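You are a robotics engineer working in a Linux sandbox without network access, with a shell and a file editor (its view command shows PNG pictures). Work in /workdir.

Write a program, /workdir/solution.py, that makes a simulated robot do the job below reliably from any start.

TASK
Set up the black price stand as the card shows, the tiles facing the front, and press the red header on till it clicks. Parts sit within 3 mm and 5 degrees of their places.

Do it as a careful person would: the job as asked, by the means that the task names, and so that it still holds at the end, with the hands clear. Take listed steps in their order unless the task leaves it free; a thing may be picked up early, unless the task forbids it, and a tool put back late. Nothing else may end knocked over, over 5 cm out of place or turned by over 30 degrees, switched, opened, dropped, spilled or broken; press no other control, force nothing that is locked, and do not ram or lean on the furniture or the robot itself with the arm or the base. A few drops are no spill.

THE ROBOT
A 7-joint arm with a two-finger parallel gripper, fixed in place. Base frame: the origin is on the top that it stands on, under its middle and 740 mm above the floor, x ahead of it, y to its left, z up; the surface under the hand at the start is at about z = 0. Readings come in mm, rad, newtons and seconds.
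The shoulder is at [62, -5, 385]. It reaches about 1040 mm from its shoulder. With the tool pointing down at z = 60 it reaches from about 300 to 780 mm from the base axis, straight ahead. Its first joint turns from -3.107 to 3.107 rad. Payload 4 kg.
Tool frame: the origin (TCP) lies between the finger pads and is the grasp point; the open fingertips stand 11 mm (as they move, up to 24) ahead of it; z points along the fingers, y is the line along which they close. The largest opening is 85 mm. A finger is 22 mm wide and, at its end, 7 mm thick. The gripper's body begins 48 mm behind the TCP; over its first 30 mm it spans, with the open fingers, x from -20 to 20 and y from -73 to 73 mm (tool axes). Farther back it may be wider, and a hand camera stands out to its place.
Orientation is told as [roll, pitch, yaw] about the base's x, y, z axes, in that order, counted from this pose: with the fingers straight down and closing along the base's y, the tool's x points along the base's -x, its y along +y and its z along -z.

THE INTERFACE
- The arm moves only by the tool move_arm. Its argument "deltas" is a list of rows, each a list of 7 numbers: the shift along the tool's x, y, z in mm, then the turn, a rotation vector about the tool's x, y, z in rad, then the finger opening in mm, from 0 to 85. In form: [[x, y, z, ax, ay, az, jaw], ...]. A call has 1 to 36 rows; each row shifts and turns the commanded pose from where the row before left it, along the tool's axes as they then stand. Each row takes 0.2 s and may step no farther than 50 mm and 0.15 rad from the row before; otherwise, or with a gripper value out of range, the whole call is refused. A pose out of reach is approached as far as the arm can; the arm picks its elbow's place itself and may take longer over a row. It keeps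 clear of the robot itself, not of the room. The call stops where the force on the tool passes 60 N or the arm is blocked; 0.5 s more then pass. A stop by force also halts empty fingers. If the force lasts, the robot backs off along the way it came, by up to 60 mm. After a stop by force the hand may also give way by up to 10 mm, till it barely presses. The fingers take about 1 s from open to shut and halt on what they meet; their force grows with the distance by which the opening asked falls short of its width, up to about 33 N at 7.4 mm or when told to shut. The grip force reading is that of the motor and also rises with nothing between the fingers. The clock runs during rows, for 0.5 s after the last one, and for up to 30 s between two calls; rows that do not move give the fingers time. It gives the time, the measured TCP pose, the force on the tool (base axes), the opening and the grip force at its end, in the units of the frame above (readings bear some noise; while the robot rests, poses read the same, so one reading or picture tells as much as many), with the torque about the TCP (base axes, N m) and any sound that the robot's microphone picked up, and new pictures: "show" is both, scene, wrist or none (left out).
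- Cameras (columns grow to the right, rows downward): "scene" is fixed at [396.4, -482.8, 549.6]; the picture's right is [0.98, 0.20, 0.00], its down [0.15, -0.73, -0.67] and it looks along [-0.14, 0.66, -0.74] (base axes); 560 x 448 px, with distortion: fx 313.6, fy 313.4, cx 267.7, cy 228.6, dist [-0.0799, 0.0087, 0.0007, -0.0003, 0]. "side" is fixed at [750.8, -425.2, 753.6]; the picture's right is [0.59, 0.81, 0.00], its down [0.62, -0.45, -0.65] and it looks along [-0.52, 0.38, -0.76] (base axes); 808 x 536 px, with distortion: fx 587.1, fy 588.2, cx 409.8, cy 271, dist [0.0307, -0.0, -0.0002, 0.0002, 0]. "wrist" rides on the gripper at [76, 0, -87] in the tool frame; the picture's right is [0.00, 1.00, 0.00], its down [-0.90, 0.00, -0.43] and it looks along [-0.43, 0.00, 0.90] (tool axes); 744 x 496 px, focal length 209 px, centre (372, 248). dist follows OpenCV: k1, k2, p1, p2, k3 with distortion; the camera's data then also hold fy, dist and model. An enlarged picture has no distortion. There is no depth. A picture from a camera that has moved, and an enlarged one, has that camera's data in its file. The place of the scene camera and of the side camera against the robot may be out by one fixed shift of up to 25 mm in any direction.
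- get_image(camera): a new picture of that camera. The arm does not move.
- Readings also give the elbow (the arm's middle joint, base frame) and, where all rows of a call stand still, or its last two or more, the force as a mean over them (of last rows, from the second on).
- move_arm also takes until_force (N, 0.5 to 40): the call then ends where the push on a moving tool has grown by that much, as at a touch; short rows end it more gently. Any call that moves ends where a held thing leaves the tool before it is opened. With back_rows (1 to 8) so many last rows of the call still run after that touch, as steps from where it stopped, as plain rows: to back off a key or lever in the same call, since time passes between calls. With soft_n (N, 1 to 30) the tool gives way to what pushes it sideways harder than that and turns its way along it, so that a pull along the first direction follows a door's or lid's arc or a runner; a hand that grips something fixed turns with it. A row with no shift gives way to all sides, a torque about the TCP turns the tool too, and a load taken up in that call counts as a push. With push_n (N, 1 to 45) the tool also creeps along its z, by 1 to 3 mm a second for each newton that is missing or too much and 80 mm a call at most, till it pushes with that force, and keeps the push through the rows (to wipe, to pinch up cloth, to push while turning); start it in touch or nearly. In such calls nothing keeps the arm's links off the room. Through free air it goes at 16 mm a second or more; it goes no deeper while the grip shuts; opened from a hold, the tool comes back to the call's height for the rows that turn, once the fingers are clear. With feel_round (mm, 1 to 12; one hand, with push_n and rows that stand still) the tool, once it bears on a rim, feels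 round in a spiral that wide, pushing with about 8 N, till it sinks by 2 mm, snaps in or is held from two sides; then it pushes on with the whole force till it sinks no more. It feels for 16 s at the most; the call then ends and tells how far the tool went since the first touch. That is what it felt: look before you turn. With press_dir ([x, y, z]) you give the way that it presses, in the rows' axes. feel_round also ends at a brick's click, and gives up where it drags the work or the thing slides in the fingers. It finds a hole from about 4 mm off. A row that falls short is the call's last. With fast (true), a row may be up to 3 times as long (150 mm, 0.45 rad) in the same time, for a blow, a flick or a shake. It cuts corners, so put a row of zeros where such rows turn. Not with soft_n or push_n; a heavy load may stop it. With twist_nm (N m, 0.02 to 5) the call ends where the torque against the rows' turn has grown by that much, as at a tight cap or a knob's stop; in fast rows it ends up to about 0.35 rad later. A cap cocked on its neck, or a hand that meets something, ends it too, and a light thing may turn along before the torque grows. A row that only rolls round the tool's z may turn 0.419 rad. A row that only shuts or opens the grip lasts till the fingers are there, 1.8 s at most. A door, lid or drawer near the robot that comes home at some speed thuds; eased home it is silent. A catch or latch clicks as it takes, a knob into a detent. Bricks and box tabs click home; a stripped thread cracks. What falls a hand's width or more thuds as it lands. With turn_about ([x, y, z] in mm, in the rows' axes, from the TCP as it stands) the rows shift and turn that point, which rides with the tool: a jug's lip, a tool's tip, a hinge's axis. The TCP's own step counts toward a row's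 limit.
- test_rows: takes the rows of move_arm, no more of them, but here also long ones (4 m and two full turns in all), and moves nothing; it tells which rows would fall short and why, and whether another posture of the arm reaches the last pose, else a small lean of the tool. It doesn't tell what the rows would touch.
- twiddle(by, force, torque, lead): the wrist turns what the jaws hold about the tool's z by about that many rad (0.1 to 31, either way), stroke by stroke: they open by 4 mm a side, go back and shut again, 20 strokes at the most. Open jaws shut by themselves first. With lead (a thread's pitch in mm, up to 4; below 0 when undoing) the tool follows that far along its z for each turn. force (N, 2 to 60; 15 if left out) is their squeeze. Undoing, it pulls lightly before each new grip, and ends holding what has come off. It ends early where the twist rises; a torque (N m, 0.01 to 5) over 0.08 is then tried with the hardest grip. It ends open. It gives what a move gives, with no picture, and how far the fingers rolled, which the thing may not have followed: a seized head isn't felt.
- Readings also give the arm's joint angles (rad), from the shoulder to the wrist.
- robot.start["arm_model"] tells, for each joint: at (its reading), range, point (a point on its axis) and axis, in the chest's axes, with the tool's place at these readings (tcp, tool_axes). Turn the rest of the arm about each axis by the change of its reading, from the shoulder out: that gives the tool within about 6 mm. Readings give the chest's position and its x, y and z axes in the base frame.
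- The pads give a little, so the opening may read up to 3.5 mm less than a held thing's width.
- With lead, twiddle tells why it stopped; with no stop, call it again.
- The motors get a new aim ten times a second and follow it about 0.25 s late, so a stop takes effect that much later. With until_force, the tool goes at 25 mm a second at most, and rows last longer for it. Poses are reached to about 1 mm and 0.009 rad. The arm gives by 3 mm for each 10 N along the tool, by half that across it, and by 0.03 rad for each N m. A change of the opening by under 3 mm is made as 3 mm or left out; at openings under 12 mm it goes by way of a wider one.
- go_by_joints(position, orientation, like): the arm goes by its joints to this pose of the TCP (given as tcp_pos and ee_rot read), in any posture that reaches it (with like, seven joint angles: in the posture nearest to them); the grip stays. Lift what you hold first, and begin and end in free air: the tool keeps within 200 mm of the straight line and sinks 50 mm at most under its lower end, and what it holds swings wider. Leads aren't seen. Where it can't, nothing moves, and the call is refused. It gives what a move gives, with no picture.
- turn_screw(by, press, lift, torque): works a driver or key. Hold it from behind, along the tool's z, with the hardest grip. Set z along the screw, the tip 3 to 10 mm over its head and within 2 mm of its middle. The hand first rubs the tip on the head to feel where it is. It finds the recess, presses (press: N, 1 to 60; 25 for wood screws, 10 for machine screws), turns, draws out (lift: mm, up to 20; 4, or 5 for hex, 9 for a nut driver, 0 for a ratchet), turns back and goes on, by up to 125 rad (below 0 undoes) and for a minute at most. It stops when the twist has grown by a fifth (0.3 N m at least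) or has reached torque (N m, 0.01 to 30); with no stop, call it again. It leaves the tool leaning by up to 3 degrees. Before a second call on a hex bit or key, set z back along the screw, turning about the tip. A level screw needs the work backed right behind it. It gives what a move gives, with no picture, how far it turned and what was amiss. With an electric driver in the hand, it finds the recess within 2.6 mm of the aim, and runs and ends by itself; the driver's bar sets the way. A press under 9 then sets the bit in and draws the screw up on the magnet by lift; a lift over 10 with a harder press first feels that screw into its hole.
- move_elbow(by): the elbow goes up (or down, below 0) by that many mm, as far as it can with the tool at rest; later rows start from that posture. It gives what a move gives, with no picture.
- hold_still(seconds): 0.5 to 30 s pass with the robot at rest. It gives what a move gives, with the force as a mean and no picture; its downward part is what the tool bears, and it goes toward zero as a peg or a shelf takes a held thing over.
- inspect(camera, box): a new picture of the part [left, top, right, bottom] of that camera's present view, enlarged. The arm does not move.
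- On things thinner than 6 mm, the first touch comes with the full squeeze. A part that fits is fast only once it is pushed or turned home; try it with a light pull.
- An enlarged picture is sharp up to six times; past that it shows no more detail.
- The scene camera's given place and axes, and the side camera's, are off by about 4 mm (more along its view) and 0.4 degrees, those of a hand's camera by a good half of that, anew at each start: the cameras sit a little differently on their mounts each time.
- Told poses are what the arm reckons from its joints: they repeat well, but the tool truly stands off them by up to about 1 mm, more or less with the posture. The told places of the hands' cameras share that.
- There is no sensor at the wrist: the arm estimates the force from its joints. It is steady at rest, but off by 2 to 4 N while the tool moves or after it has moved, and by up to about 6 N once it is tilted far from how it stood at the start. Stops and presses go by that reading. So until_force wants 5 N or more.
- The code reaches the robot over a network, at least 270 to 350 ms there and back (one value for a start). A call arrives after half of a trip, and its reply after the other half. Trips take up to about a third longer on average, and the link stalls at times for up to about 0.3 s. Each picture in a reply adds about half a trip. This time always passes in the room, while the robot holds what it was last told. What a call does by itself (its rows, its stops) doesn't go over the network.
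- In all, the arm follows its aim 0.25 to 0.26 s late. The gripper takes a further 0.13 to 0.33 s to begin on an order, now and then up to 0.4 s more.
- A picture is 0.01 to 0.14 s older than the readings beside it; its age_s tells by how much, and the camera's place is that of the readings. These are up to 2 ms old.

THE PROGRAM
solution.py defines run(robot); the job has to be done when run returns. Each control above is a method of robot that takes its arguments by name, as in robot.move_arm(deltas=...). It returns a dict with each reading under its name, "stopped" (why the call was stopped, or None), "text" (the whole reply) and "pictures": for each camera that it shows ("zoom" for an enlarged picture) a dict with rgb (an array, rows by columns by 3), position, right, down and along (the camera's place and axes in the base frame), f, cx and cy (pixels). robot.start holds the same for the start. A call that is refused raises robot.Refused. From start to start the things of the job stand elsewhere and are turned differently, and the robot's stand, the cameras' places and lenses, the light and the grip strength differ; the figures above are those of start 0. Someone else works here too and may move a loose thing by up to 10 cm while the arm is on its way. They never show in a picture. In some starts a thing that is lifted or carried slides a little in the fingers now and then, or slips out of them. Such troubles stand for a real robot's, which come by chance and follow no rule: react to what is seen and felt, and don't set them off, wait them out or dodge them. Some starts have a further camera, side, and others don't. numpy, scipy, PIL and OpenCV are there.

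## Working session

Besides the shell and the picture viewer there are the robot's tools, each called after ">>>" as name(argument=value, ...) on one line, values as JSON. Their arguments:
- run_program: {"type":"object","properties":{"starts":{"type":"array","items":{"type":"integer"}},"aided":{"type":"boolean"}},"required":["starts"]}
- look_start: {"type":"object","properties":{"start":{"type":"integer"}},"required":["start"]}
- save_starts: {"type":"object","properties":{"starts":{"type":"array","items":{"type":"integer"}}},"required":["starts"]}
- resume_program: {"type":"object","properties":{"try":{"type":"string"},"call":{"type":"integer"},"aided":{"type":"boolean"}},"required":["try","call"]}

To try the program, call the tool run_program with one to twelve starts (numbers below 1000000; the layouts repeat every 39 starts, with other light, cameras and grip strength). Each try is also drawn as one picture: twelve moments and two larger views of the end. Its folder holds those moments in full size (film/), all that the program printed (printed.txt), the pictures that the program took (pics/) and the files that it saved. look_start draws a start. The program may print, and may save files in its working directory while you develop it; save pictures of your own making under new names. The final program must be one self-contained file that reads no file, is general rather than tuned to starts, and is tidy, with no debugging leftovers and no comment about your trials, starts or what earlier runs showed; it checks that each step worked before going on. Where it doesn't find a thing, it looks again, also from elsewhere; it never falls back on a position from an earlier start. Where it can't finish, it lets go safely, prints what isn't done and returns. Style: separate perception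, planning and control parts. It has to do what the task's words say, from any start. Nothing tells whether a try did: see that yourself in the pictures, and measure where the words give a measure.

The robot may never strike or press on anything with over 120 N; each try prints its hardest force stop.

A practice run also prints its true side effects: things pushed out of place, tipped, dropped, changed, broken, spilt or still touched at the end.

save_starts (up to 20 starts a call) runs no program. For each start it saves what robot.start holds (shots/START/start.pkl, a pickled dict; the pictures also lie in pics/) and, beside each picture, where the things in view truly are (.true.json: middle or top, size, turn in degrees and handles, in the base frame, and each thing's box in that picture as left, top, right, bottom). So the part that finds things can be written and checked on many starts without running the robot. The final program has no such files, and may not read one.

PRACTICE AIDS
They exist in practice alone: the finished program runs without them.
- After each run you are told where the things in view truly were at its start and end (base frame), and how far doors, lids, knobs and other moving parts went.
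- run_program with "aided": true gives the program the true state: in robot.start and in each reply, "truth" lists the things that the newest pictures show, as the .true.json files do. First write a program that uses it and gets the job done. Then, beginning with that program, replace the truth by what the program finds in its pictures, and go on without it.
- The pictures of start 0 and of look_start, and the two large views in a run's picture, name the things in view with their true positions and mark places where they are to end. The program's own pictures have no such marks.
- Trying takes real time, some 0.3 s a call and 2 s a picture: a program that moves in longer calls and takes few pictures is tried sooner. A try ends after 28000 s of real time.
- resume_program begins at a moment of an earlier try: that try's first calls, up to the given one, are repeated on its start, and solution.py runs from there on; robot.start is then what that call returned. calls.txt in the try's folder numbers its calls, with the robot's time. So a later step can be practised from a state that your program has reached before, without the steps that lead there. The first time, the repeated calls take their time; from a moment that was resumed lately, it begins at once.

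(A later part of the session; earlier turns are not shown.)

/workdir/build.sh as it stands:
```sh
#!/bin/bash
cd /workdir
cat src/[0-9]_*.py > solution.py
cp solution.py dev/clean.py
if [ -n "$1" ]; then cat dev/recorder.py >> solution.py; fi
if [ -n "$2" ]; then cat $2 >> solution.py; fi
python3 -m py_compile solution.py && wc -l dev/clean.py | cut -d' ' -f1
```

>>> run_program(starts=[185,171,175,176,178,182,190,193], aided=true)

```text
start 185: the program ran to its end; ended at 955 s after 306 calls; force stops 0; side effects: none; picture: runs/038_start185/film.png
truly, at the start (base frame, mm): price stand middle [455.0, 283.0, 42.0], turned -179.0 degrees; currency tile middle [736.0, 227.0, 39.0], turned -145.0 degrees; number two tile middle [749.0, 334.0, 39.0], turned -145.0 degrees; number six tile middle [267.0, 375.0, 39.0], turned 170.0 degrees; number two tile middle [182.0, 310.0, 39.0], turned 170.0 degrees; sale header middle [484.0, 199.0, 18.0], turned -176.0 degrees; number four tile middle [196.0, 388.0, 39.0], turned 170.0 degrees; number nine tile middle [253.0, 297.0, 39.0], turned 170.0 degrees; tile holder middle [224.0, 343.0, 9.0], turned 170.0 degrees; number nine tile middle [690.0, 293.0, 39.0], turned -145.0 degrees
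truly, at the end (base frame, mm): price stand middle [455.0, 284.0, 42.0], turned -179.0 degrees; currency tile middle [524.0, 285.0, 43.0], turned -179.0 degrees; number two tile middle [478.0, 284.0, 43.0], turned -179.0 degrees; number six tile middle [433.0, 283.0, 43.0], turned -179.0 degrees; number two tile middle [386.0, 283.0, 43.0], turned -179.0 degrees; sale header middle [455.0, 284.0, 92.0], turned 1.0 degrees; number nine tile middle [253.0, 297.0, 39.0], turned 170.0 degrees; number nine tile middle [690.0, 293.0, 39.0], turned -145.0 degrees; tile holder middle [224.0, 343.0, 9.0], turned 170.0 degrees; number four tile middle [196.0, 388.0, 39.0], turned 170.0 degrees; price change card middle [624.0, 15.0, 133.0], turned 178.0 degrees; tile holder middle [742.0, 280.0, 9.0], turned -145.0 degrees; number three tile middle [795.0, 268.0, 39.0], turned -145.0 degrees
draw_out header
Trying again, as the header slipped out of the fingers.
Trying again, as the header did not come to rest in its place.
Trying again, as no free way for the arm.
Trying again, as the header did not come to rest in its place.
The price stand is set up as the card shows, and the header has clicked on.
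calls 304 cpu 212 MB 467 GOOD 1.2 mm 0 deg

start 171: the program ran to its end; ended at 494 s after 176 calls; force stops 0; side effects: none; picture: runs/038_start171/film.png
truly, at the start (base frame, mm): price stand middle [381.0, 316.0, 42.0], turned -3.0 degrees; currency tile middle [596.0, 329.0, 39.0], turned 179.0 degrees; number two tile middle [670.0, 407.0, 39.0], turned 179.0 degrees; number six tile middle [163.0, 325.0, 39.0], turned 147.0 degrees; number two tile middle [59.0, 297.0, 39.0], turned 147.0 degrees; sale header middle [345.0, 189.0, 18.0], turned -152.0 degrees; number four tile middle [103.0, 364.0, 39.0], turned 147.0 degrees; tile holder middle [111.0, 311.0, 9.0], turned 147.0 degrees; number nine tile middle [120.0, 257.0, 39.0], turned 147.0 degrees; number nine tile middle [598.0, 409.0, 39.0], turned 179.0 degrees
truly, at the end (base frame, mm): price stand middle [381.0, 316.0, 42.0], turned -3.0 degrees; currency tile middle [312.0, 320.0, 43.0], turned -3.0 degrees; number two tile middle [358.0, 317.0, 43.0], turned -3.0 degrees; number six tile middle [404.0, 315.0, 43.0], turned -3.0 degrees; number two tile middle [450.0, 313.0, 43.0], turned -3.0 degrees; sale header middle [381.0, 316.0, 92.0], turned 177.0 degrees; price change card middle [465.0, -2.0, 133.0], turned -179.0 degrees; number nine tile middle [120.0, 257.0, 39.0], turned 147.0 degrees; number nine tile middle [598.0, 409.0, 39.0], turned 179.0 degrees; tile holder middle [111.0, 311.0, 9.0], turned 147.0 degrees; tile holder middle [633.0, 368.0, 9.0], turned 179.0 degrees; number four tile middle [103.0, 364.0, 39.0], turned 147.0 degrees; number three tile middle [668.0, 327.0, 39.0], turned 179.0 degrees
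The price stand is set up as the card shows, and the header has clicked on.
calls 176 cpu 40 MB 436 GOOD 0.6 mm 0 deg

start 175: the program ran to its end; ended at 623 s after 215 calls; force stops 0; side effects: none; picture: runs/038_start175/film.png
truly, at the start (base frame, mm): price stand middle [343.0, -174.0, 42.0], turned 179.0 degrees; currency tile middle [596.0, -192.0, 39.0], turned 167.0 degrees; number two tile middle [684.0, -130.0, 39.0], turned 167.0 degrees; number six tile middle [143.0, -162.0, 39.0], turned -162.0 degrees; number two tile middle [99.0, -260.0, 39.0], turned -162.0 degrees; sale header middle [406.0, -247.0, 11.0], turned 0.0 degrees; price change card middle [236.0, -455.0, 133.0], turned -180.0 degrees; number nine tile middle [168.0, -238.0, 39.0], turned -162.0 degrees; number nine tile middle [614.0, -114.0, 39.0], turned 167.0 degrees; number three tile middle [666.0, -208.0, 39.0], turned 167.0 degrees; tile holder middle [640.0, -161.0, 9.0], turned 167.0 degrees; tile holder middle [121.0, -211.0, 9.0], turned -162.0 degrees; number four tile middle [75.0, -184.0, 39.0], turned -162.0 degrees
truly, at the end (base frame, mm): price stand middle [343.0, -174.0, 42.0], turned 179.0 degrees; currency tile middle [412.0, -175.0, 43.0], turned 179.0 degrees; number two tile middle [366.0, -175.0, 43.0], turned 179.0 degrees; number six tile middle [320.0, -174.0, 43.0], turned 179.0 degrees; number two tile middle [274.0, -173.0, 43.0], turned 179.0 degrees; sale header middle [343.0, -174.0, 92.0], turned -1.0 degrees; number nine tile middle [168.0, -238.0, 39.0], turned -162.0 degrees; tile holder middle [121.0, -211.0, 9.0], turned -162.0 degrees; price change card middle [236.0, -455.0, 133.0], turned -180.0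 degrees; number four tile middle [75.0, -184.0, 39.0], turned -162.0 degrees; number nine tile middle [614.0, -114.0, 39.0], turned 167.0 degrees; tile holder middle [640.0, -161.0, 9.0], turned 167.0 degrees; number three tile middle [666.0, -208.0, 39.0], turned 167.0 degrees
Trying again, as no place to look from.
Trying again, as the stand was not found.
The price stand is set up as the card shows, and the header has clicked on.
calls 215 cpu 87 MB 436 GOOD 0.6 mm 0 deg

start 176: the program ran to its end; ended at 478 s after 184 calls; force stops 0; side effects: none; picture: runs/038_start176/film.png
truly, at the start (base frame, mm): price stand middle [249.0, 457.0, 42.0], turned -87.0 degrees; currency tile middle [208.0, 658.0, 39.0], turned -117.0 degrees; number two tile middle [169.0, 758.0, 39.0], turned -117.0 degrees; number six tile middle [250.0, 174.0, 39.0], turned -82.0 degrees; number two tile middle [339.0, 114.0, 39.0], turned -82.0 degrees; sale header middle [350.0, 487.0, 18.0], turned -86.0 degrees; number nine tile middle [329.0, 185.0, 39.0], turned -82.0 degrees; price change card middle [529.0, 538.0, 133.0], turned -96.0 degrees; tile holder middle [294.0, 144.0, 9.0], turned -82.0 degrees; number four tile middle [259.0, 103.0, 39.0], turned -82.0 degrees
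truly, at the end (base frame, mm): price stand middle [250.0, 457.0, 42.0], turned -87.0 degrees; currency tile middle [246.0, 526.0, 43.0], turned -87.0 degrees; number two tile middle [249.0, 480.0, 43.0], turned -87.0 degrees; number six tile middle [251.0, 434.0, 43.0], turned -87.0 degrees; number two tile middle [253.0, 388.0, 43.0], turned -87.0 degrees; sale header middle [250.0, 457.0, 92.0], turned 93.0 degrees; number nine tile middle [329.0, 185.0, 39.0], turned -82.0 degrees; tile holder middle [294.0, 144.0, 9.0], turned -82.0 degrees; number nine tile middle [137.0, 694.0, 39.0], turned -117.0 degrees; number four tile middle [259.0, 103.0, 39.0], turned -82.0 degrees; number three tile middle [240.0, 722.0, 39.0], turned -117.0 degrees; tile holder middle [189.0, 708.0, 9.0], turned -117.0 degrees; price change card middle [529.0, 538.0, 133.0], turned -96.0 degrees
The price stand is set up as the card shows, and the header has clicked on.
calls 181 cpu 39 MB 449 GOOD 0.6 mm 0 deg

start 178: the program ran to its end; ended at 780 s after 248 calls; force stops 0; side effects: none; picture: runs/038_start178/film.png
truly, at the start (base frame, mm): price stand middle [313.0, 384.0, 42.0], turned 107.0 degrees; currency tile middle [294.0, 140.0, 39.0], turned 82.0 degrees; number two tile middle [363.0, 57.0, 39.0], turned 82.0 degrees; number six tile middle [356.0, 619.0, 39.0], turned 121.0 degrees; number two tile middle [250.0, 639.0, 39.0], turned 121.0 degrees; sale header middle [181.0, 373.0, 18.0], turned 84.0 degrees; price change card middle [13.0, 454.0, 133.0], turned 87.0 degrees; number nine tile middle [287.0, 578.0, 39.0], turned 121.0 degrees; tile holder middle [303.0, 629.0, 9.0], turned 121.0 degrees; number four tile middle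 [319.0, 681.0, 39.0], turned 121.0 degrees
truly, at the end (base frame, mm): price stand middle [313.0, 384.0, 42.0], turned 107.0 degrees; currency tile middle [332.0, 318.0, 43.0], turned 107.0 degrees; number two tile middle [320.0, 362.0, 43.0], turned 107.0 degrees; number six tile middle [306.0, 406.0, 43.0], turned 107.0 degrees; number two tile middle [292.0, 449.0, 43.0], turned 107.0 degrees; sale header middle [313.0, 384.0, 92.0], turned -73.0 degrees; number nine tile middle [287.0, 578.0, 39.0], turned 121.0 degrees; tile holder middle [303.0, 629.0, 9.0], turned 121.0 degrees; number nine tile middle [373.0, 129.0, 39.0], turned 82.0 degrees; number four tile middle [319.0, 681.0, 39.0], turned 121.0 degrees; tile holder middle [329.0, 98.0, 9.0], turned 82.0 degrees; price change card middle [13.0, 454.0, 133.0], turned 87.0 degrees; number three tile middle [284.0, 68.0, 39.0], turned 82.0 degrees
Trying again, as the stand was not found.
draw_out header
The price stand is set up as the card shows, and the header has clicked on.
calls 248 cpu 120 MB 450 GOOD 1.3 mm 0 deg

start 182: the program ran to its end; ended at 452 s after 181 calls; force stops 0; side effects: none; picture: runs/038_start182/film.png
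truly, at the start (base frame, mm): price stand middle [317.0, 39.0, 42.0], turned -162.0 degrees; currency tile middle [456.0, 203.0, 39.0], turned -150.0 degrees; number two tile middle [478.0, 308.0, 39.0], turned -150.0 degrees; number six tile middle [192.0, -130.0, 39.0], turned -134.0 degrees; number two tile middle [199.0, -238.0, 39.0], turned -134.0 degrees; sale header middle [410.0, -57.0, 18.0], turned -135.0 degrees; number nine tile middle [416.0, 272.0, 39.0], turned -150.0 degrees; number three tile middle [519.0, 239.0, 39.0], turned -150.0 degrees; tile holder middle [467.0, 256.0, 9.0], turned -150.0 degrees; price change card middle [599.0, -69.0, 133.0], turned -130.0 degrees
truly, at the end (base frame, mm): price stand middle [317.0, 39.0, 42.0], turned -162.0 degrees; currency tile middle [382.0, 60.0, 43.0], turned -162.0 degrees; number two tile middle [339.0, 45.0, 43.0], turned -162.0 degrees; number six tile middle [295.0, 31.0, 43.0], turned -162.0 degrees; number two tile middle [252.0, 17.0, 43.0], turned -162.0 degrees; sale header middle [317.0, 39.0, 92.0], turned -162.0 degrees; number nine tile middle [416.0, 272.0, 39.0], turned -150.0 degrees; tile holder middle [467.0, 256.0, 9.0], turned -150.0 degrees; number three tile middle [519.0, 239.0, 39.0], turned -150.0 degrees; number nine tile middle [249.0, -186.0, 39.0], turned -134.0 degrees; price change card middle [599.0, -69.0, 133.0], turned -130.0 degrees; number four tile middle [141.0, -182.0, 39.0], turned -134.0 degrees; tile holder middle [195.0, -184.0, 9.0], turned -134.0 degrees
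The price stand is set up as the card shows, and the header has clicked on.
calls 179 cpu 40 MB 450 GOOD 1.1 mm 0 deg

start 190: the program ran to its end; ended at 716 s after 239 calls; force stops 0; side effects: none; picture: runs/038_start190/film.png
truly, at the start (base frame, mm): price stand middle [515.0, -103.0, 42.0], turned 170.0 degrees; currency tile middle [773.0, -172.0, 39.0], turned -171.0 degrees; number two tile middle [832.0, -82.0, 39.0], turned -171.0 degrees; number six tile middle [324.0, -37.0, 39.0], turned -171.0 degrees; number two tile middle [265.0, -127.0, 39.0], turned -171.0 degrees; sale header middle [556.0, -208.0, 11.0], turned 8.0 degrees; price change card middle [502.0, -375.0, 133.0], turned -179.0 degrees; number nine tile middle [337.0, -116.0, 39.0], turned -171.0 degrees
truly, at the end (base frame, mm): price stand middle [516.0, -104.0, 42.0], turned 170.0 degrees; currency tile middle [585.0, -115.0, 43.0], turned 171.0 degrees; number two tile middle [539.0, -107.0, 43.0], turned 170.0 degrees; number six tile middle [493.0, -100.0, 43.0], turned 170.0 degrees; number two tile middle [449.0, -92.0, 43.0], turned 170.0 degrees; sale header middle [516.0, -104.0, 92.0], turned 170.0 degrees; number nine tile middle [337.0, -116.0, 39.0], turned -171.0 degrees; number nine tile middle [761.0, -93.0, 39.0], turned -171.0 degrees; tile holder middle [295.0, -82.0, 9.0], turned -171.0 degrees; number four tile middle [253.0, -48.0, 39.0], turned -171.0 degrees; tile holder middle [803.0, -127.0, 9.0], turned -171.0 degrees; price change card middle [502.0, -375.0, 133.0], turned -179.0 degrees; number three tile middle [845.0, -161.0, 39.0], turned -171.0 degrees
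draw_out header
The price stand is set up as the card shows, and the header has clicked on.
calls 239 cpu 133 MB 430 GOOD 1.4 mm 1 deg

start 193: the program ran to its end; ended at 776 s after 244 calls; force stops 0; side effects: none; picture: runs/038_start193/film.png
truly, at the start (base frame, mm): price stand middle [445.0, -153.0, 42.0], turned -12.0 degrees; currency tile middle [632.0, -248.0, 39.0], turned 172.0 degrees; number two tile middle [715.0, -179.0, 39.0], turned 172.0 degrees; number six tile middle [181.0, -204.0, 39.0], turned 150.0 degrees; number two tile middle [78.0, -238.0, 39.0], turned 150.0 degrees; sale header middle [440.0, -296.0, 18.0], turned -175.0 degrees; price change card middle [302.0, -435.0, 133.0], turned 179.0 degrees; number nine tile middle [141.0, -274.0, 39.0], turned 150.0 degrees; number four tile middle [118.0, -168.0, 39.0], turned 150.0 degrees; tile holder middle [130.0, -221.0, 9.0], turned 150.0 degrees; number nine tile middle [644.0, -169.0, 39.0], turned 172.0 degrees
truly, at the end (base frame, mm): price stand middle [445.0, -153.0, 42.0], turned -12.0 degrees; currency tile middle [377.0, -138.0, 43.0], turned -12.0 degrees; number two tile middle [423.0, -148.0, 43.0], turned -12.0 degrees; number six tile middle [467.0, -158.0, 43.0], turned -12.0 degrees; number two tile middle [512.0, -168.0, 43.0], turned -12.0 degrees; sale header middle [445.0, -153.0, 92.0], turned -12.0 degrees; number nine tile middle [644.0, -169.0, 39.0], turned 172.0 degrees; price change card middle [302.0, -435.0, 133.0], turned 179.0 degrees; tile holder middle [673.0, -214.0, 9.0], turned 172.0 degrees; number three tile middle [703.0, -258.0, 39.0], turned 172.0 degrees; number nine tile middle [141.0, -274.0,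 39.0], turned 150.0 degrees; number four tile middle [118.0, -168.0, 39.0], turned 150.0 degrees; tile holder middle [130.0, -221.0, 9.0], turned 150.0 degrees
draw_out header
The price stand is set up as the card shows, and the header has clicked on.
calls 244 cpu 137 MB 495 GOOD 0.8 mm 0 deg
```

```bash
cd /workdir && awk -F'[][]' '$2+0>=228' runs/038_start185/trace.txt | grep -E "in_hand|RECOVER|\] move|  put|STOP|HEARD|confirm" | sed "s/'press_dir': \[[^]]*\]//; s/ tw\[[^]]*\]//" | cut -c1-215 | tail -48
```

```text
[229] confirm header True (280.8 111.6 113.7 y151.3 t90.0) m1.00/30 err[-0.6 0.8 -0.3 y61.3 tilt90]
[233] in_hand header moved [ 0.35 -0.36 -0.08] 0.1 wide: m1.00/24 err[0.1 1.2 -0.9 y-2.6 tilt90]
[233]   put header (280.9 112.3 219.5 y2.8 t90.0) -> (455.2 283.2 91.4 y0.7 t0.0) w22 lean 60/30 grip [-10.4    0.78  18.51]
[237] in_hand header moved [0.12 0.09 2.35] 0.2 wide: m1.00/24 err[-3.7 -0.5 4.6 y-0.2 tilt0]
[238] confirm stand True (455.2 283.1 -0.2 y-179.3 t0.0) m1.00/17 err[-0.2 -0.1 -0.2 y-0.3 tilt0]
[240] confirm stand True (454.9 283.1 -0.2 y-179.4 t0.0) m1.00/18 err[0.1 -0.1 -0.2 y-0.4 tilt0]
[242]     move_arm {'until_force': 10.0} [444.7 283.8 122.3] F [-2.   0.6  2. ] w 22.1 STOP stopped in row 8: the force on the tool changed by as much as was asked; the commanded pose now lies on the row's line, as 
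[243]     move_arm {'push_n': 10.0, 'feel_round': 4, } [441.2 283.5 113.3] F [-2.1 -0.4  1.9] w 22.1 STOP stopped in row 4: it sank and bears again, or is held from two sides; the commanded pose is now the measured 
[243] RECOVER the header did not come to rest in its place
[247] in_hand header moved [ 0.15 -0.06 -0.58] 0.1 wide: m1.00/24 err[-2.9 -0.2 4.1 y-0.1 tilt0]
[247]   put header (452.0 282.8 178.7 y0.8 t0.7) -> (280.0 -10.0 18.0 y135.0 t0.0) w22 lean 30/30 grip [-10.61   1.22  16.33]
[247] RECOVER no free way for the arm
[251] in_hand header moved [ 0.16  0.02 -0.23] 0.1 wide: m1.00/24 err[-2.6 -0.7 3.9 y-0.1 tilt0]
[251]   put header (452.2 283.3 193.1 y0.9 t0.6) -> (455.0 283.1 91.8 y0.6 t0.0) w22 lean 30/30 grip [-10.66   1.21  16.58]
[253] in_hand header moved [0.14 0.49 0.46] 0.2 wide: m1.00/24 err[-2.9 -0.9 3.6 y-0.2 tilt0]
[254] confirm stand True (454.9 283.8 -0.2 y-179.4 t0.0) m1.00/17 err[0.1 -0.8 -0.2 y-0.4 tilt0]
[256] confirm stand True (454.3 283.5 -0.2 y-179.5 t0.0) m1.00/18 err[0.7 -0.5 -0.2 y-0.5 tilt0]
[258]     move_arm {'until_force': 10.0} [442.5 284.7 120.8] F [-2.9  1.7  1.7] w 22.1 STOP stopped in row 9: the force on the tool changed by as much as was asked; the commanded pose now lies on the row's line, as 
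[259]     move_arm {'push_n': 10.0, 'feel_round': 4, } [441.6 283.8 113.2] F [-3.1  1.8  2.7] w 22.1 STOP stopped in row 4: it sank and bears again, or is held from two sides; the commanded pose is now the measured 
[259] RECOVER the header did not come to rest in its place
[263] in_hand header moved [ 0.13  0.15 -1.42] 0.1 wide: m1.00/24 err[-2.9 -0.7 2.6 y-0.2 tilt0]
[263]   put header (452.0 283.1 209.0 y0.8 t0.7) -> (460.0 170.0 18.0 y180.0 t0.0) w22 lean 30/30 grip [-10.89   1.27  17.39]
[267] in_hand header moved [ 0.11 -0.18 -4.03] 0.0 wide: m1.00/24 err[-2.0 -1.2 1.9 y0.1 tilt1]
[270]     move_arm {'until_force': 10.0} [471.6 169.   41.7] F [-1.   1.7  2.8] w 22.1 STOP stopped in row 17: the force on the tool changed by as much as was asked; the commanded pose now lies on the row's line, as
[273] confirm header True (457.2 170.2 17.9 y-180.0 t0.0) m1.00/38 err[0.8 -1.2 -0.1 y0.0 tilt0]
[273] move header (457.2 170.2 17.9 y-180.0 t0.0) -> (454.3 283.5 91.8 y0.5 t0.0) w22 lean 0/0 grip [-0.    0.   16.24]
[277] confirm header True (458.0 169.2 18.0 y180.0 t0.0) m1.00/42 err[-0.0 -0.2 0.0 y-0.0 tilt0]
[279] confirm header True (458.2 169.1 17.9 y179.9 t0.0) m1.00/32 err[-0.2 -0.1 -0.1 y-0.1 tilt0]
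[283] in_hand header moved [ 0.    0.23 -0.2 ] 0.1 wide: m1.00/20 err[-0.3 0.3 0.2 y-0.0 tilt0]
[283]   put header (459.3 168.9 123.4 y-180.0 t0.0) -> (454.3 283.5 91.8 y0.5 t0.0) w22 lean 1/1 grip [ 0.33 -0.96 16.19]
[286] in_hand header moved [-0.    0.06  0.22] 0.1 wide: m1.00/20 err[-1.1 1.5 0.0 y0.3 tilt0]
[287] confirm stand True (454.3 284.6 -0.5 y-179.3 t0.0) m1.00/26 err[0.7 -0.6 -0.5 y-0.3 tilt0]
[289] confirm stand True (454.3 284.4 -0.5 y-179.4 t0.0) m1.00/26 err[0.7 -0.5 -0.5 y-0.4 tilt0]
[291]     move_arm {'until_force': 10.0} [455.5 283.7 109.2] F [-2.2  1.4  2.9] w 22.1 STOP stopped in row 18: the force on the tool changed by as much as was asked; the commanded pose now lies on the row's line, as
[294] confirm stand True (455.5 284.6 -0.1 y-179.2 t0.1) m0.97/80 err[-0.4 -0.5 -0.1 y-0.2 tilt0]
[294] confirm header True (455.2 284.5 92.0 y0.8 t0.1) m0.95/42 err[0.2 0.5 -1.0 y-0.2 tilt0]
[297] confirm stand True (455.0 284.7 -0.4 y-179.3 t0.1) m1.00/56 err[0.0 -0.7 -0.4 y-0.3 tilt0]
[297] confirm header True (454.7 284.6 91.6 y0.7 t0.1) m1.00/22 err[-0.3 0.6 -1.4 y-0.3 tilt0]
[299]     move_arm {'until_force': 30} [455.2 284.6 134. ] F [-1.3  2.1  1.9] w 0.0 STOP stopped in row 20: the force on the tool changed by as much as was asked; the commanded pose now lies on the row's line, as fa
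[304] confirm stand True (455.5 283.9 -0.2 y-179.3 t0.3) m0.98/194 err[-0.5 -0.1 -0.2 y-0.3 tilt0]
[304] confirm header True (455.5 284.6 91.9 y0.8 t0.3) m1.00/67 err[0.6 0.6 -0.1 y-0.2 tilt0]
```

```bash
cd /workdir && ./build.sh && cp solution.py old/solution_039.py && cp -r src old/src_v7 && diff old/solution_035.py solution.py | grep -c '^[<>]'; awk 'length>110' solution.py | wc -l; python -m pyflakes solution.py 2>&1 | head; grep -n -i -E "truth|open\(|pickle|debug|trace|imwrite|_say" solution.py; tail -8 solution.py
```

```text
1905
97
0
python3.13: No module named pyflakes
def run(robot):
    job = Job(robot)
    try:
        job.work()
        print("The price stand is set up as the card shows, and the header has clicked on.")
    except Exception as trouble:
        job.withdraw()
        print(f"Stopped, as {trouble}: {job.undone()}.")
```

>>> run_program(starts=[224,194,195,196,197,198,199,200,201,202,203,204])

```text
start 224: the program ran to its end; ended at 352 s after 138 calls; force stops 0; side effects: none; picture: runs/039_start224/film.png
truly, at the start (base frame, mm): price stand middle [455.0, 283.0, 42.0], turned -179.0 degrees; currency tile middle [736.0, 227.0, 39.0], turned -145.0 degrees; number two tile middle [749.0, 334.0, 39.0], turned -145.0 degrees; number six tile middle [267.0, 375.0, 39.0], turned 170.0 degrees; number two tile middle [182.0, 310.0, 39.0], turned 170.0 degrees; sale header middle [484.0, 199.0, 18.0], turned -176.0 degrees; price change card middle [624.0, 15.0, 133.0], turned 178.0 degrees
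truly, at the end (base frame, mm): price stand middle [455.0, 283.0, 42.0], turned -179.0 degrees; currency tile middle [524.0, 284.0, 43.0], turned -179.0 degrees; number two tile middle [386.0, 283.0, 43.0], turned -179.0 degrees; number six tile middle [432.0, 283.0, 43.0], turned -179.0 degrees; number two tile middle [478.0, 283.0, 43.0], turned -179.0 degrees; sale header middle [455.0, 283.0, 92.0], turned -179.0 degrees; number nine tile middle [253.0, 297.0, 39.0], turned 170.0 degrees; number nine tile middle [690.0, 293.0, 39.0], turned -145.0 degrees; tile holder middle [224.0, 343.0, 9.0], turned 170.0 degrees; number four tile middle [196.0, 388.0, 39.0], turned 170.0 degrees; tile holder middle [742.0, 280.0, 9.0], turned -145.0 degrees; number three tile middle [795.0, 268.0, 39.0], turned -145.0 degrees; price change card middle [624.0, 15.0, 133.0], turned 178.0 degrees
The price stand is set up as the card shows, and the header has clicked on.

start 194: the program ran to its end; ended at 340 s after 143 calls; force stops 0; side effects: none; picture: runs/039_start194/film.png
truly, at the start (base frame, mm): price stand middle [514.0, 100.0, 42.0], turned 46.0 degrees; currency tile middle [330.0, -29.0, 39.0], turned 41.0 degrees; number two tile middle [329.0, -137.0, 39.0], turned 41.0 degrees; number six tile middle [666.0, 256.0, 39.0], turned 15.0 degrees; number two tile middle [715.0, 352.0, 39.0], turned 15.0 degrees; sale header middle [447.0, 188.0, 18.0], turned 42.0 degrees; price change card middle [270.0, 238.0, 133.0], turned 51.0 degrees; number nine tile middle [383.0, -89.0, 39.0], turned 41.0 degrees; number three tile middle [276.0, -77.0, 39.0], turned 41.0 degrees; tile holder middle [329.0, -83.0, 9.0], turned 41.0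 degrees; number nine tile middle [645.0, 333.0, 39.0], turned 15.0 degrees
truly, at the end (base frame, mm): price stand middle [514.0, 100.0, 42.0], turned 46.0 degrees; currency tile middle [466.0, 50.0, 43.0], turned 46.0 degrees; number two tile middle [563.0, 149.0, 43.0], turned 46.0 degrees; number six tile middle [531.0, 116.0, 43.0], turned 46.0 degrees; number two tile middle [498.0, 83.0, 43.0], turned 46.0 degrees; sale header middle [514.0, 100.0, 92.0], turned 46.0 degrees; number nine tile middle [383.0, -89.0, 39.0], turned 41.0 degrees; number four tile middle [735.0, 274.0, 39.0], turned 15.0 degrees; tile holder middle [329.0, -83.0, 9.0], turned 41.0 degrees; number nine tile middle [645.0, 333.0, 39.0], turned 15.0 degrees; tile holder middle [690.0, 304.0, 9.0], turned 15.0 degrees; number three tile middle [276.0, -77.0, 39.0], turned 41.0 degrees; price change card middle [270.0, 238.0, 133.0], turned 51.0 degrees
The price stand is set up as the card shows, and the header has clicked on.

start 195: the program ran to its end; ended at 349 s after 137 calls; force stops 0; side effects: none; picture: runs/039_start195/film.png
truly, at the start (base frame, mm): price stand middle [275.0, -142.0, 42.0], turned -163.0 degrees; currency tile middle [516.0, -305.0, 39.0], turned -164.0 degrees; number two tile middle [563.0, -209.0, 39.0], turned -164.0 degrees; number six tile middle [33.0, -176.0, 39.0], turned -158.0 degrees; number two tile middle [-5.0, -277.0, 39.0], turned -158.0 degrees; sale header middle [257.0, -313.0, 18.0], turned -178.0 degrees; price change card middle [300.0, -449.0, 133.0], turned 180.0 degrees; number nine tile middle [494.0, -228.0, 39.0], turned -164.0 degrees; tile holder middle [539.0, -257.0, 9.0], turned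 -164.0 degrees; number three tile middle [585.0, -286.0, 39.0], turned -164.0 degrees; number nine tile middle [62.0, -250.0, 39.0], turned -158.0 degrees; tile holder middle [14.0, -226.0, 9.0], turned -158.0 degrees
truly, at the end (base frame, mm): price stand middle [275.0, -142.0, 42.0], turned -163.0 degrees; currency tile middle [341.0, -122.0, 43.0], turned -163.0 degrees; number two tile middle [209.0, -162.0, 43.0], turned -163.0 degrees; number six tile middle [253.0, -149.0, 43.0], turned -163.0 degrees; number two tile middle [297.0, -136.0, 43.0], turned -163.0 degrees; sale header middle [275.0, -142.0, 92.0], turned -163.0 degrees; number nine tile middle [494.0, -228.0, 39.0], turned -164.0 degrees; tile holder middle [539.0, -257.0, 9.0], turned -164.0 degrees
The price stand is set up as the card shows, and the header has clicked on.

start 196: the program ran to its end; ended at 350 s after 137 calls; force stops 0; side effects: none; picture: runs/039_start196/film.png
truly, at the start (base frame, mm): price stand middle [433.0, 48.0, 42.0], turned -140.0 degrees; currency tile middle [651.0, 158.0, 39.0], turned -154.0 degrees; number two tile middle [681.0, 261.0, 39.0], turned -154.0 degrees; number six tile middle [241.0, -138.0, 39.0], turned -143.0 degrees; number two tile middle [232.0, -246.0, 39.0], turned -143.0 degrees; sale header middle [533.0, -14.0, 18.0], turned -148.0 degrees; number nine tile middle [616.0, 230.0, 39.0], turned -154.0 degrees; tile holder middle [666.0, 210.0, 9.0], turned -154.0 degrees; number three tile middle [716.0, 189.0, 39.0], turned -154.0 degrees; price change card middle [664.0, -124.0, 133.0], turned -138.0 degrees
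truly, at the end (base frame, mm): price stand middle [434.0, 48.0, 42.0], turned -140.0 degrees; currency tile middle [487.0, 92.0, 43.0], turned -140.0 degrees; number two tile middle [451.0, 63.0, 43.0], turned -140.0 degrees; number six tile middle [416.0, 34.0, 43.0], turned -140.0 degrees; number two tile middle [381.0, 4.0, 43.0], turned -140.0 degrees; sale header middle [434.0, 48.0, 92.0], turned 40.0 degrees; number nine tile middle [616.0, 230.0, 39.0], turned -154.0 degrees; tile holder middle [666.0, 210.0, 9.0], turned -154.0 degrees; number nine tile middle [289.0, -202.0, 39.0], turned -143.0 degrees; price change card middle [664.0, -124.0, 133.0], turned -138.0 degrees; number three tile middle [716.0, 189.0, 39.0], turned -154.0 degrees; number four tile middle [183.0, -182.0, 39.0], turned -143.0 degrees; tile holder middle [236.0, -192.0, 9.0], turned -143.0 degrees
The price stand is set up as the card shows, and the header has clicked on.

start 197: the program ran to its end; ended at 423 s after 156 calls; force stops 0; side effects: none; picture: runs/039_start197/film.png
truly, at the start (base frame, mm): price stand middle [425.0, -189.0, 42.0], turned -164.0 degrees; currency tile middle [616.0, -197.0, 39.0], turned 152.0 degrees; number two tile middle [717.0, -160.0, 39.0], turned 152.0 degrees; number six tile middle [194.0, -203.0, 39.0], turned 169.0 degrees; number two tile middle [108.0, -268.0, 39.0], turned 169.0 degrees; sale header middle [415.0, -329.0, 11.0], turned 166.0 degrees; number nine tile middle [653.0, -126.0, 39.0], turned 152.0 degrees; number three tile middle [679.0, -231.0, 39.0], turned 152.0 degrees; tile holder middle [666.0, -178.0, 9.0], turned 152.0 degrees; price change card middle [395.0, -493.0,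 133.0], turned 178.0 degrees; number nine tile middle [179.0, -281.0, 39.0], turned 169.0 degrees
truly, at the end (base frame, mm): price stand middle [425.0, -189.0, 42.0], turned -164.0 degrees; currency tile middle [491.0, -170.0, 43.0], turned -164.0 degrees; number two tile middle [359.0, -209.0, 43.0], turned -164.0 degrees; number six tile middle [403.0, -196.0, 43.0], turned -164.0 degrees; number two tile middle [447.0, -183.0, 43.0], turned -164.0 degrees; sale header middle [425.0, -189.0, 92.0], turned -164.0 degrees; number nine tile middle [653.0, -126.0, 39.0], turned 152.0 degrees; number three tile middle [679.0, -231.0, 39.0], turned 152.0 degrees; number nine tile middle [179.0, -281.0, 39.0], turned 169.0 degrees; tile holder middle [666.0, -178.0, 9.0], turned 152.0 degrees; price change card middle [395.0, -493.0, 133.0], turned 178.0 degrees; tile holder middle [151.0, -235.0, 9.0], turned 169.0 degrees; number four tile middle [123.0, -189.0, 39.0], turned 169.0 degrees
The price stand is set up as the card shows, and the header has clicked on.

start 198: the program ran to its end; ended at 360 s after 138 calls; force stops 0; side effects: none; picture: runs/039_start198/film.png
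truly, at the start (base frame, mm): price stand middle [291.0, -268.0, 42.0], turned -159.0 degrees; currency tile middle [520.0, -331.0, 39.0], turned -145.0 degrees; number two tile middle [533.0, -224.0, 39.0], turned -145.0 degrees; number six tile middle [97.0, -159.0, 39.0], turned 173.0 degrees; number two tile middle [16.0, -229.0, 39.0], turned 173.0 degrees; sale header middle [250.0, -380.0, 18.0], turned 180.0 degrees; price change card middle [298.0, -527.0, 133.0], turned 173.0 degrees; number nine tile middle [87.0, -238.0, 39.0], turned 173.0 degrees; number nine tile middle [474.0, -266.0, 39.0], turned -145.0 degrees; tile holder middle [56.0, -194.0, 9.0], turned 173.0 degrees
truly, at the end (base frame, mm): price stand middle [291.0, -268.0, 42.0], turned -159.0 degrees; currency tile middle [355.0, -243.0, 43.0], turned -159.0 degrees; number two tile middle [227.0, -292.0, 43.0], turned -159.0 degrees; number six tile middle [269.0, -276.0, 43.0], turned -159.0 degrees; number two tile middle [313.0, -260.0, 43.0], turned -159.0 degrees; sale header middle [291.0, -268.0, 92.0], turned 21.0 degrees; number nine tile middle [474.0, -266.0, 39.0], turned -145.0 degrees; tile holder middle [526.0, -277.0, 9.0], turned -145.0 degrees; number three tile middle [579.0, -289.0, 39.0], turned -145.0 degrees; number nine tile middle [87.0, -238.0, 39.0], turned 173.0 degrees; tile holder middle [56.0, -194.0, 9.0], turned 173.0 degrees; number four tile middle [26.0, -150.0, 39.0], turned 173.0 degrees; price change card middle [298.0, -527.0, 133.0], turned 173.0 degrees
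The price stand is set up as the card shows, and the header has clicked on.

start 199: the program ran to its end; ended at 345 s after 137 calls; force stops 0; side effects: none; picture: runs/039_start199/film.png
truly, at the start (base frame, mm): price stand middle [521.0, 121.0, 42.0], turned -146.0 degrees; currency tile middle [741.0, 231.0, 39.0], turned -106.0 degrees; number two tile middle [684.0, 323.0, 39.0], turned -106.0 degrees; number six tile middle [292.0, -36.0, 39.0], turned -115.0 degrees; number two tile middle [333.0, -135.0, 39.0], turned -115.0 degrees; sale header middle [589.0, 55.0, 18.0], turned -132.0 degrees; number nine tile middle [664.0, 254.0, 39.0], turned -106.0 degrees; tile holder middle [713.0, 277.0, 9.0], turned -106.0 degrees; number three tile middle [761.0, 300.0, 39.0], turned -106.0 degrees
truly, at the end (base frame, mm): price stand middle [521.0, 121.0, 42.0], turned -146.0 degrees; currency tile middle [578.0, 160.0, 43.0], turned -146.0 degrees; number two tile middle [541.0, 134.0, 43.0], turned -146.0 degrees; number six tile middle [502.0, 109.0, 43.0], turned -146.0 degrees; number two tile middle [464.0, 83.0, 43.0], turned -146.0 degrees; sale header middle [521.0, 121.0, 92.0], turned 34.0 degrees; number nine tile middle [664.0, 254.0, 39.0], turned -106.0 degrees; tile holder middle [713.0, 277.0, 9.0], turned -106.0 degrees; number nine tile middle [364.0, -70.0, 39.0], turned -115.0 degrees; price change card middle [705.0, -42.0, 133.0], turned -131.0 degrees; number three tile middle [761.0, 300.0, 39.0], turned -107.0 degrees; tile holder middle [312.0, -86.0, 9.0], turned -115.0 degrees; number four tile middle [261.0, -101.0, 39.0], turned -115.0 degrees
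The price stand is set up as the card shows, and the header has clicked on.

start 200: the program ran to its end; ended at 424 s after 157 calls; force stops 0; side effects: none; picture: runs/039_start200/film.png
truly, at the start (base frame, mm): price stand middle [346.0, 77.0, 42.0], turned -39.0 degrees; currency tile middle [188.0, 348.0, 39.0], turned -17.0 degrees; number two tile middle [95.0, 293.0, 39.0], turned -17.0 degrees; number six tile middle [410.0, -174.0, 39.0], turned -41.0 degrees; number two tile middle [517.0, -162.0, 39.0], turned -41.0 degrees; sale header middle [374.0, 174.0, 18.0], turned -48.0 degrees; price change card middle [529.0, 233.0, 133.0], turned -39.0 degrees; number nine tile middle [164.0, 272.0, 39.0], turned -17.0 degrees
truly, at the end (base frame, mm): price stand middle [346.0, 77.0, 42.0], turned -39.0 degrees; currency tile middle [293.0, 119.0, 43.0], turned -38.0 degrees; number two tile middle [329.0, 91.0, 43.0], turned -39.0 degrees; number six tile middle [364.0, 62.0, 43.0], turned -38.0 degrees; number two tile middle [400.0, 33.0, 43.0], turned -39.0 degrees; sale header middle [346.0, 77.0, 92.0], turned 141.0 degrees; number nine tile middle [463.0, -114.0, 39.0], turned -41.0 degrees; tile holder middle [463.0, -168.0, 9.0], turned -41.0 degrees; number four tile middle [464.0, -222.0, 39.0], turned -41.0 degrees; price change card middle [529.0, 233.0, 133.0], turned -39.0 degrees; number nine tile middle [164.0, 272.0, 39.0], turned -17.0 degrees
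Trying again, as the header is not where it was.
The price stand is set up as the card shows, and the header has clicked on.

start 201: the program ran to its end; ended at 360 s after 138 calls; force stops 0; side effects: none; picture: runs/039_start201/film.png
truly, at the start (base frame, mm): price stand middle [483.0, 124.0, 42.0], turned -118.0 degrees; currency tile middle [665.0, 323.0, 39.0], turned -135.0 degrees; number two tile middle [660.0, 430.0, 39.0], turned -135.0 degrees; number six tile middle [333.0, -45.0, 39.0], turned -152.0 degrees; number two tile middle [307.0, -149.0, 39.0], turned -152.0 degrees; sale header middle [569.0, 23.0, 18.0], turned -132.0 degrees; number nine tile middle [608.0, 380.0, 39.0], turned -135.0 degrees; tile holder middle [662.0, 377.0, 9.0], turned -135.0 degrees; number three tile middle [716.0, 374.0, 39.0], turned -135.0 degrees
truly, at the end (base frame, mm): price stand middle [483.0, 124.0, 42.0], turned -118.0 degrees; currency tile middle [516.0, 185.0, 43.0], turned -118.0 degrees; number two tile middle [494.0, 144.0, 43.0], turned -118.0 degrees; number six tile middle [472.0, 104.0, 43.0], turned -118.0 degrees; number two tile middle [451.0, 64.0, 43.0], turned -119.0 degrees; sale header middle [483.0, 124.0, 92.0], turned -119.0 degrees; number nine tile middle [370.0, -115.0, 39.0], turned -152.0 degrees; number four tile middle [269.0, -78.0, 39.0], turned -152.0 degrees; number nine tile middle [608.0, 380.0, 39.0], turned -135.0 degrees; tile holder middle [320.0, -97.0, 9.0], turned -152.0 degrees; price change card middle [744.0, -7.0, 133.0], turned -136.0 degrees; tile holder middle [662.0, 377.0, 9.0], turned -135.0 degrees; number three tile middle [716.0, 374.0, 39.0], turned -135.0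 degrees
The price stand is set up as the card shows, and the header has clicked on.

start 202: the program ran to its end; ended at 464 s after 202 calls; force stops 0; side effects: none; picture: runs/039_start202/film.png
truly, at the start (base frame, mm): price stand middle [565.0, -175.0, 42.0], turned 147.0 degrees; currency tile middle [650.0, -396.0, 39.0], turned 135.0 degrees; number two tile middle [758.0, -392.0, 39.0], turned 135.0 degrees; number six tile middle [491.0, 57.0, 39.0], turned 145.0 degrees; number two tile middle [386.0, 32.0, 39.0], turned 145.0 degrees; sale header middle [455.0, -266.0, 18.0], turned 137.0 degrees; price change card middle [397.0, -401.0, 133.0], turned 134.0 degrees; number nine tile middle [445.0, -9.0, 39.0], turned 145.0 degrees; number nine tile middle [707.0, -340.0, 39.0], turned 135.0 degrees; tile holder middle [438.0, 45.0, 9.0], turned 145.0 degrees; number four tile middle [431.0, 98.0, 39.0], turned 145.0 degrees; tile holder middle [704.0, -394.0, 9.0], turned 135.0 degrees; number three tile middle [701.0, -448.0, 39.0], turned 135.0 degrees
truly, at the end (base frame, mm): price stand middle [564.0, -174.0, 42.0], turned 147.0 degrees; currency tile middle [621.0, -212.0, 43.0], turned 147.0 degrees; number two tile middle [583.0, -187.0, 43.0], turned 147.0 degrees; number six tile middle [545.0, -162.0, 43.0], turned 147.0 degrees; number two tile middle [506.0, -136.0, 43.0], turned 147.0 degrees; sale header middle [564.0, -174.0, 92.0], turned 147.0 degrees; number nine tile middle [445.0, -9.0, 39.0], turned 145.0 degrees; number nine tile middle [707.0, -340.0, 39.0], turned 135.0 degrees; tile holder middle [438.0, 45.0, 9.0], turned 145.0 degrees; number four tile middle [431.0, 98.0, 39.0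], turned 145.0 degrees; tile holder middle [704.0, -394.0, 9.0], turned 135.0 degrees; price change card middle [397.0, -401.0, 133.0], turned 134.0 degrees; number three tile middle [701.0, -448.0, 39.0], turned 135.0 degrees
Trying again, as the hand fell short: None.
The price stand is set up as the card shows, and the header has clicked on.

start 203: the program ran to its end; ended at 483 s after 199 calls; force stops 0; side effects: none; picture: runs/039_start203/film.png
truly, at the start (base frame, mm): price stand middle [467.0, 319.0, 42.0], turned -139.0 degrees; currency tile middle [734.0, 151.0, 39.0], turned -172.0 degrees; number two tile middle [794.0, 241.0, 39.0], turned -172.0 degrees; number six tile middle [287.0, 360.0, 39.0], turned 177.0 degrees; number two tile middle [210.0, 284.0, 39.0], turned 177.0 degrees; sale header middle [401.0, 166.0, 18.0], turned -171.0 degrees; price change card middle [446.0, 13.0, 133.0], turned 178.0 degrees
truly, at the end (base frame, mm): price stand middle [467.0, 319.0, 42.0], turned -139.0 degrees; currency tile middle [519.0, 365.0, 43.0], turned -139.0 degrees; number two tile middle [484.0, 335.0, 43.0], turned -139.0 degrees; number six tile middle [450.0, 305.0, 43.0], turned -139.0 degrees; number two tile middle [415.0, 274.0, 43.0], turned -139.0 degrees; sale header middle [467.0, 319.0, 92.0], turned -139.0 degrees; number nine tile middle [282.0, 280.0, 39.0], turned 177.0 degrees; tile holder middle [249.0, 322.0, 9.0], turned 177.0 degrees; number four tile middle [215.0, 364.0, 39.0], turned 177.0 degrees; number nine tile middle [723.0, 231.0, 39.0], turned -172.0 degrees; price change card middle [446.0, 13.0, 133.0], turned 178.0 degrees; tile holder middle [764.0, 196.0, 9.0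], turned -172.0 degrees
Trying again, as the header is not where it was.
The price stand is set up as the card shows, and the header has clicked on.

start 204: the program ran to its end; ended at 490 s after 178 calls; force stops 0; side effects: none; picture: runs/039_start204/film.png
truly, at the start (base frame, mm): price stand middle [543.0, -156.0, 42.0], turned 122.0 degrees; currency tile middle [692.0, -279.0, 39.0], turned 113.0 degrees; number two tile middle [794.0, -314.0, 39.0], turned 113.0 degrees; number six tile middle [448.0, 77.0, 39.0], turned 108.0 degrees; number two tile middle [349.0, 121.0, 39.0], turned 108.0 degrees; sale header middle [383.0, -146.0, 11.0], turned 137.0 degrees; number four tile middle [425.0, 146.0, 39.0], turned 108.0 degrees; number nine tile middle [372.0, 53.0, 39.0], turned 108.0 degrees; tile holder middle [398.0, 99.0, 9.0], turned 108.0 degrees
truly, at the end (base frame, mm): price stand middle [543.0, -156.0, 42.0], turned 122.0 degrees; currency tile middle [579.0, -214.0, 43.0], turned 122.0 degrees; number two tile middle [555.0, -176.0, 43.0], turned 123.0 degrees; number six tile middle [531.0, -137.0, 43.0], turned 122.0 degrees; number two tile middle [507.0, -98.0, 43.0], turned 122.0 degrees; sale header middle [543.0, -156.0, 92.0], turned -58.0 degrees; number nine tile middle [766.0, -248.0, 39.0], turned 113.0 degrees; tile holder middle [743.0, -296.0, 9.0], turned 113.0 degrees; number three tile middle [720.0, -345.0, 39.0], turned 113.0 degrees; number nine tile middle [372.0, 53.0, 39.0], turned 108.0 degrees; price change card middle [395.0, -388.0, 133.0], turned 131.0 degrees; tile holder middle [398.0, 99.0, 9.0], turned 108.0 degrees; number four tile middle [425.0, 146.0, 39.0],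 turned 108.0 degrees
Trying again, as the header is not where it was.
The price stand is set up as the card shows, and the header has clicked on.
```

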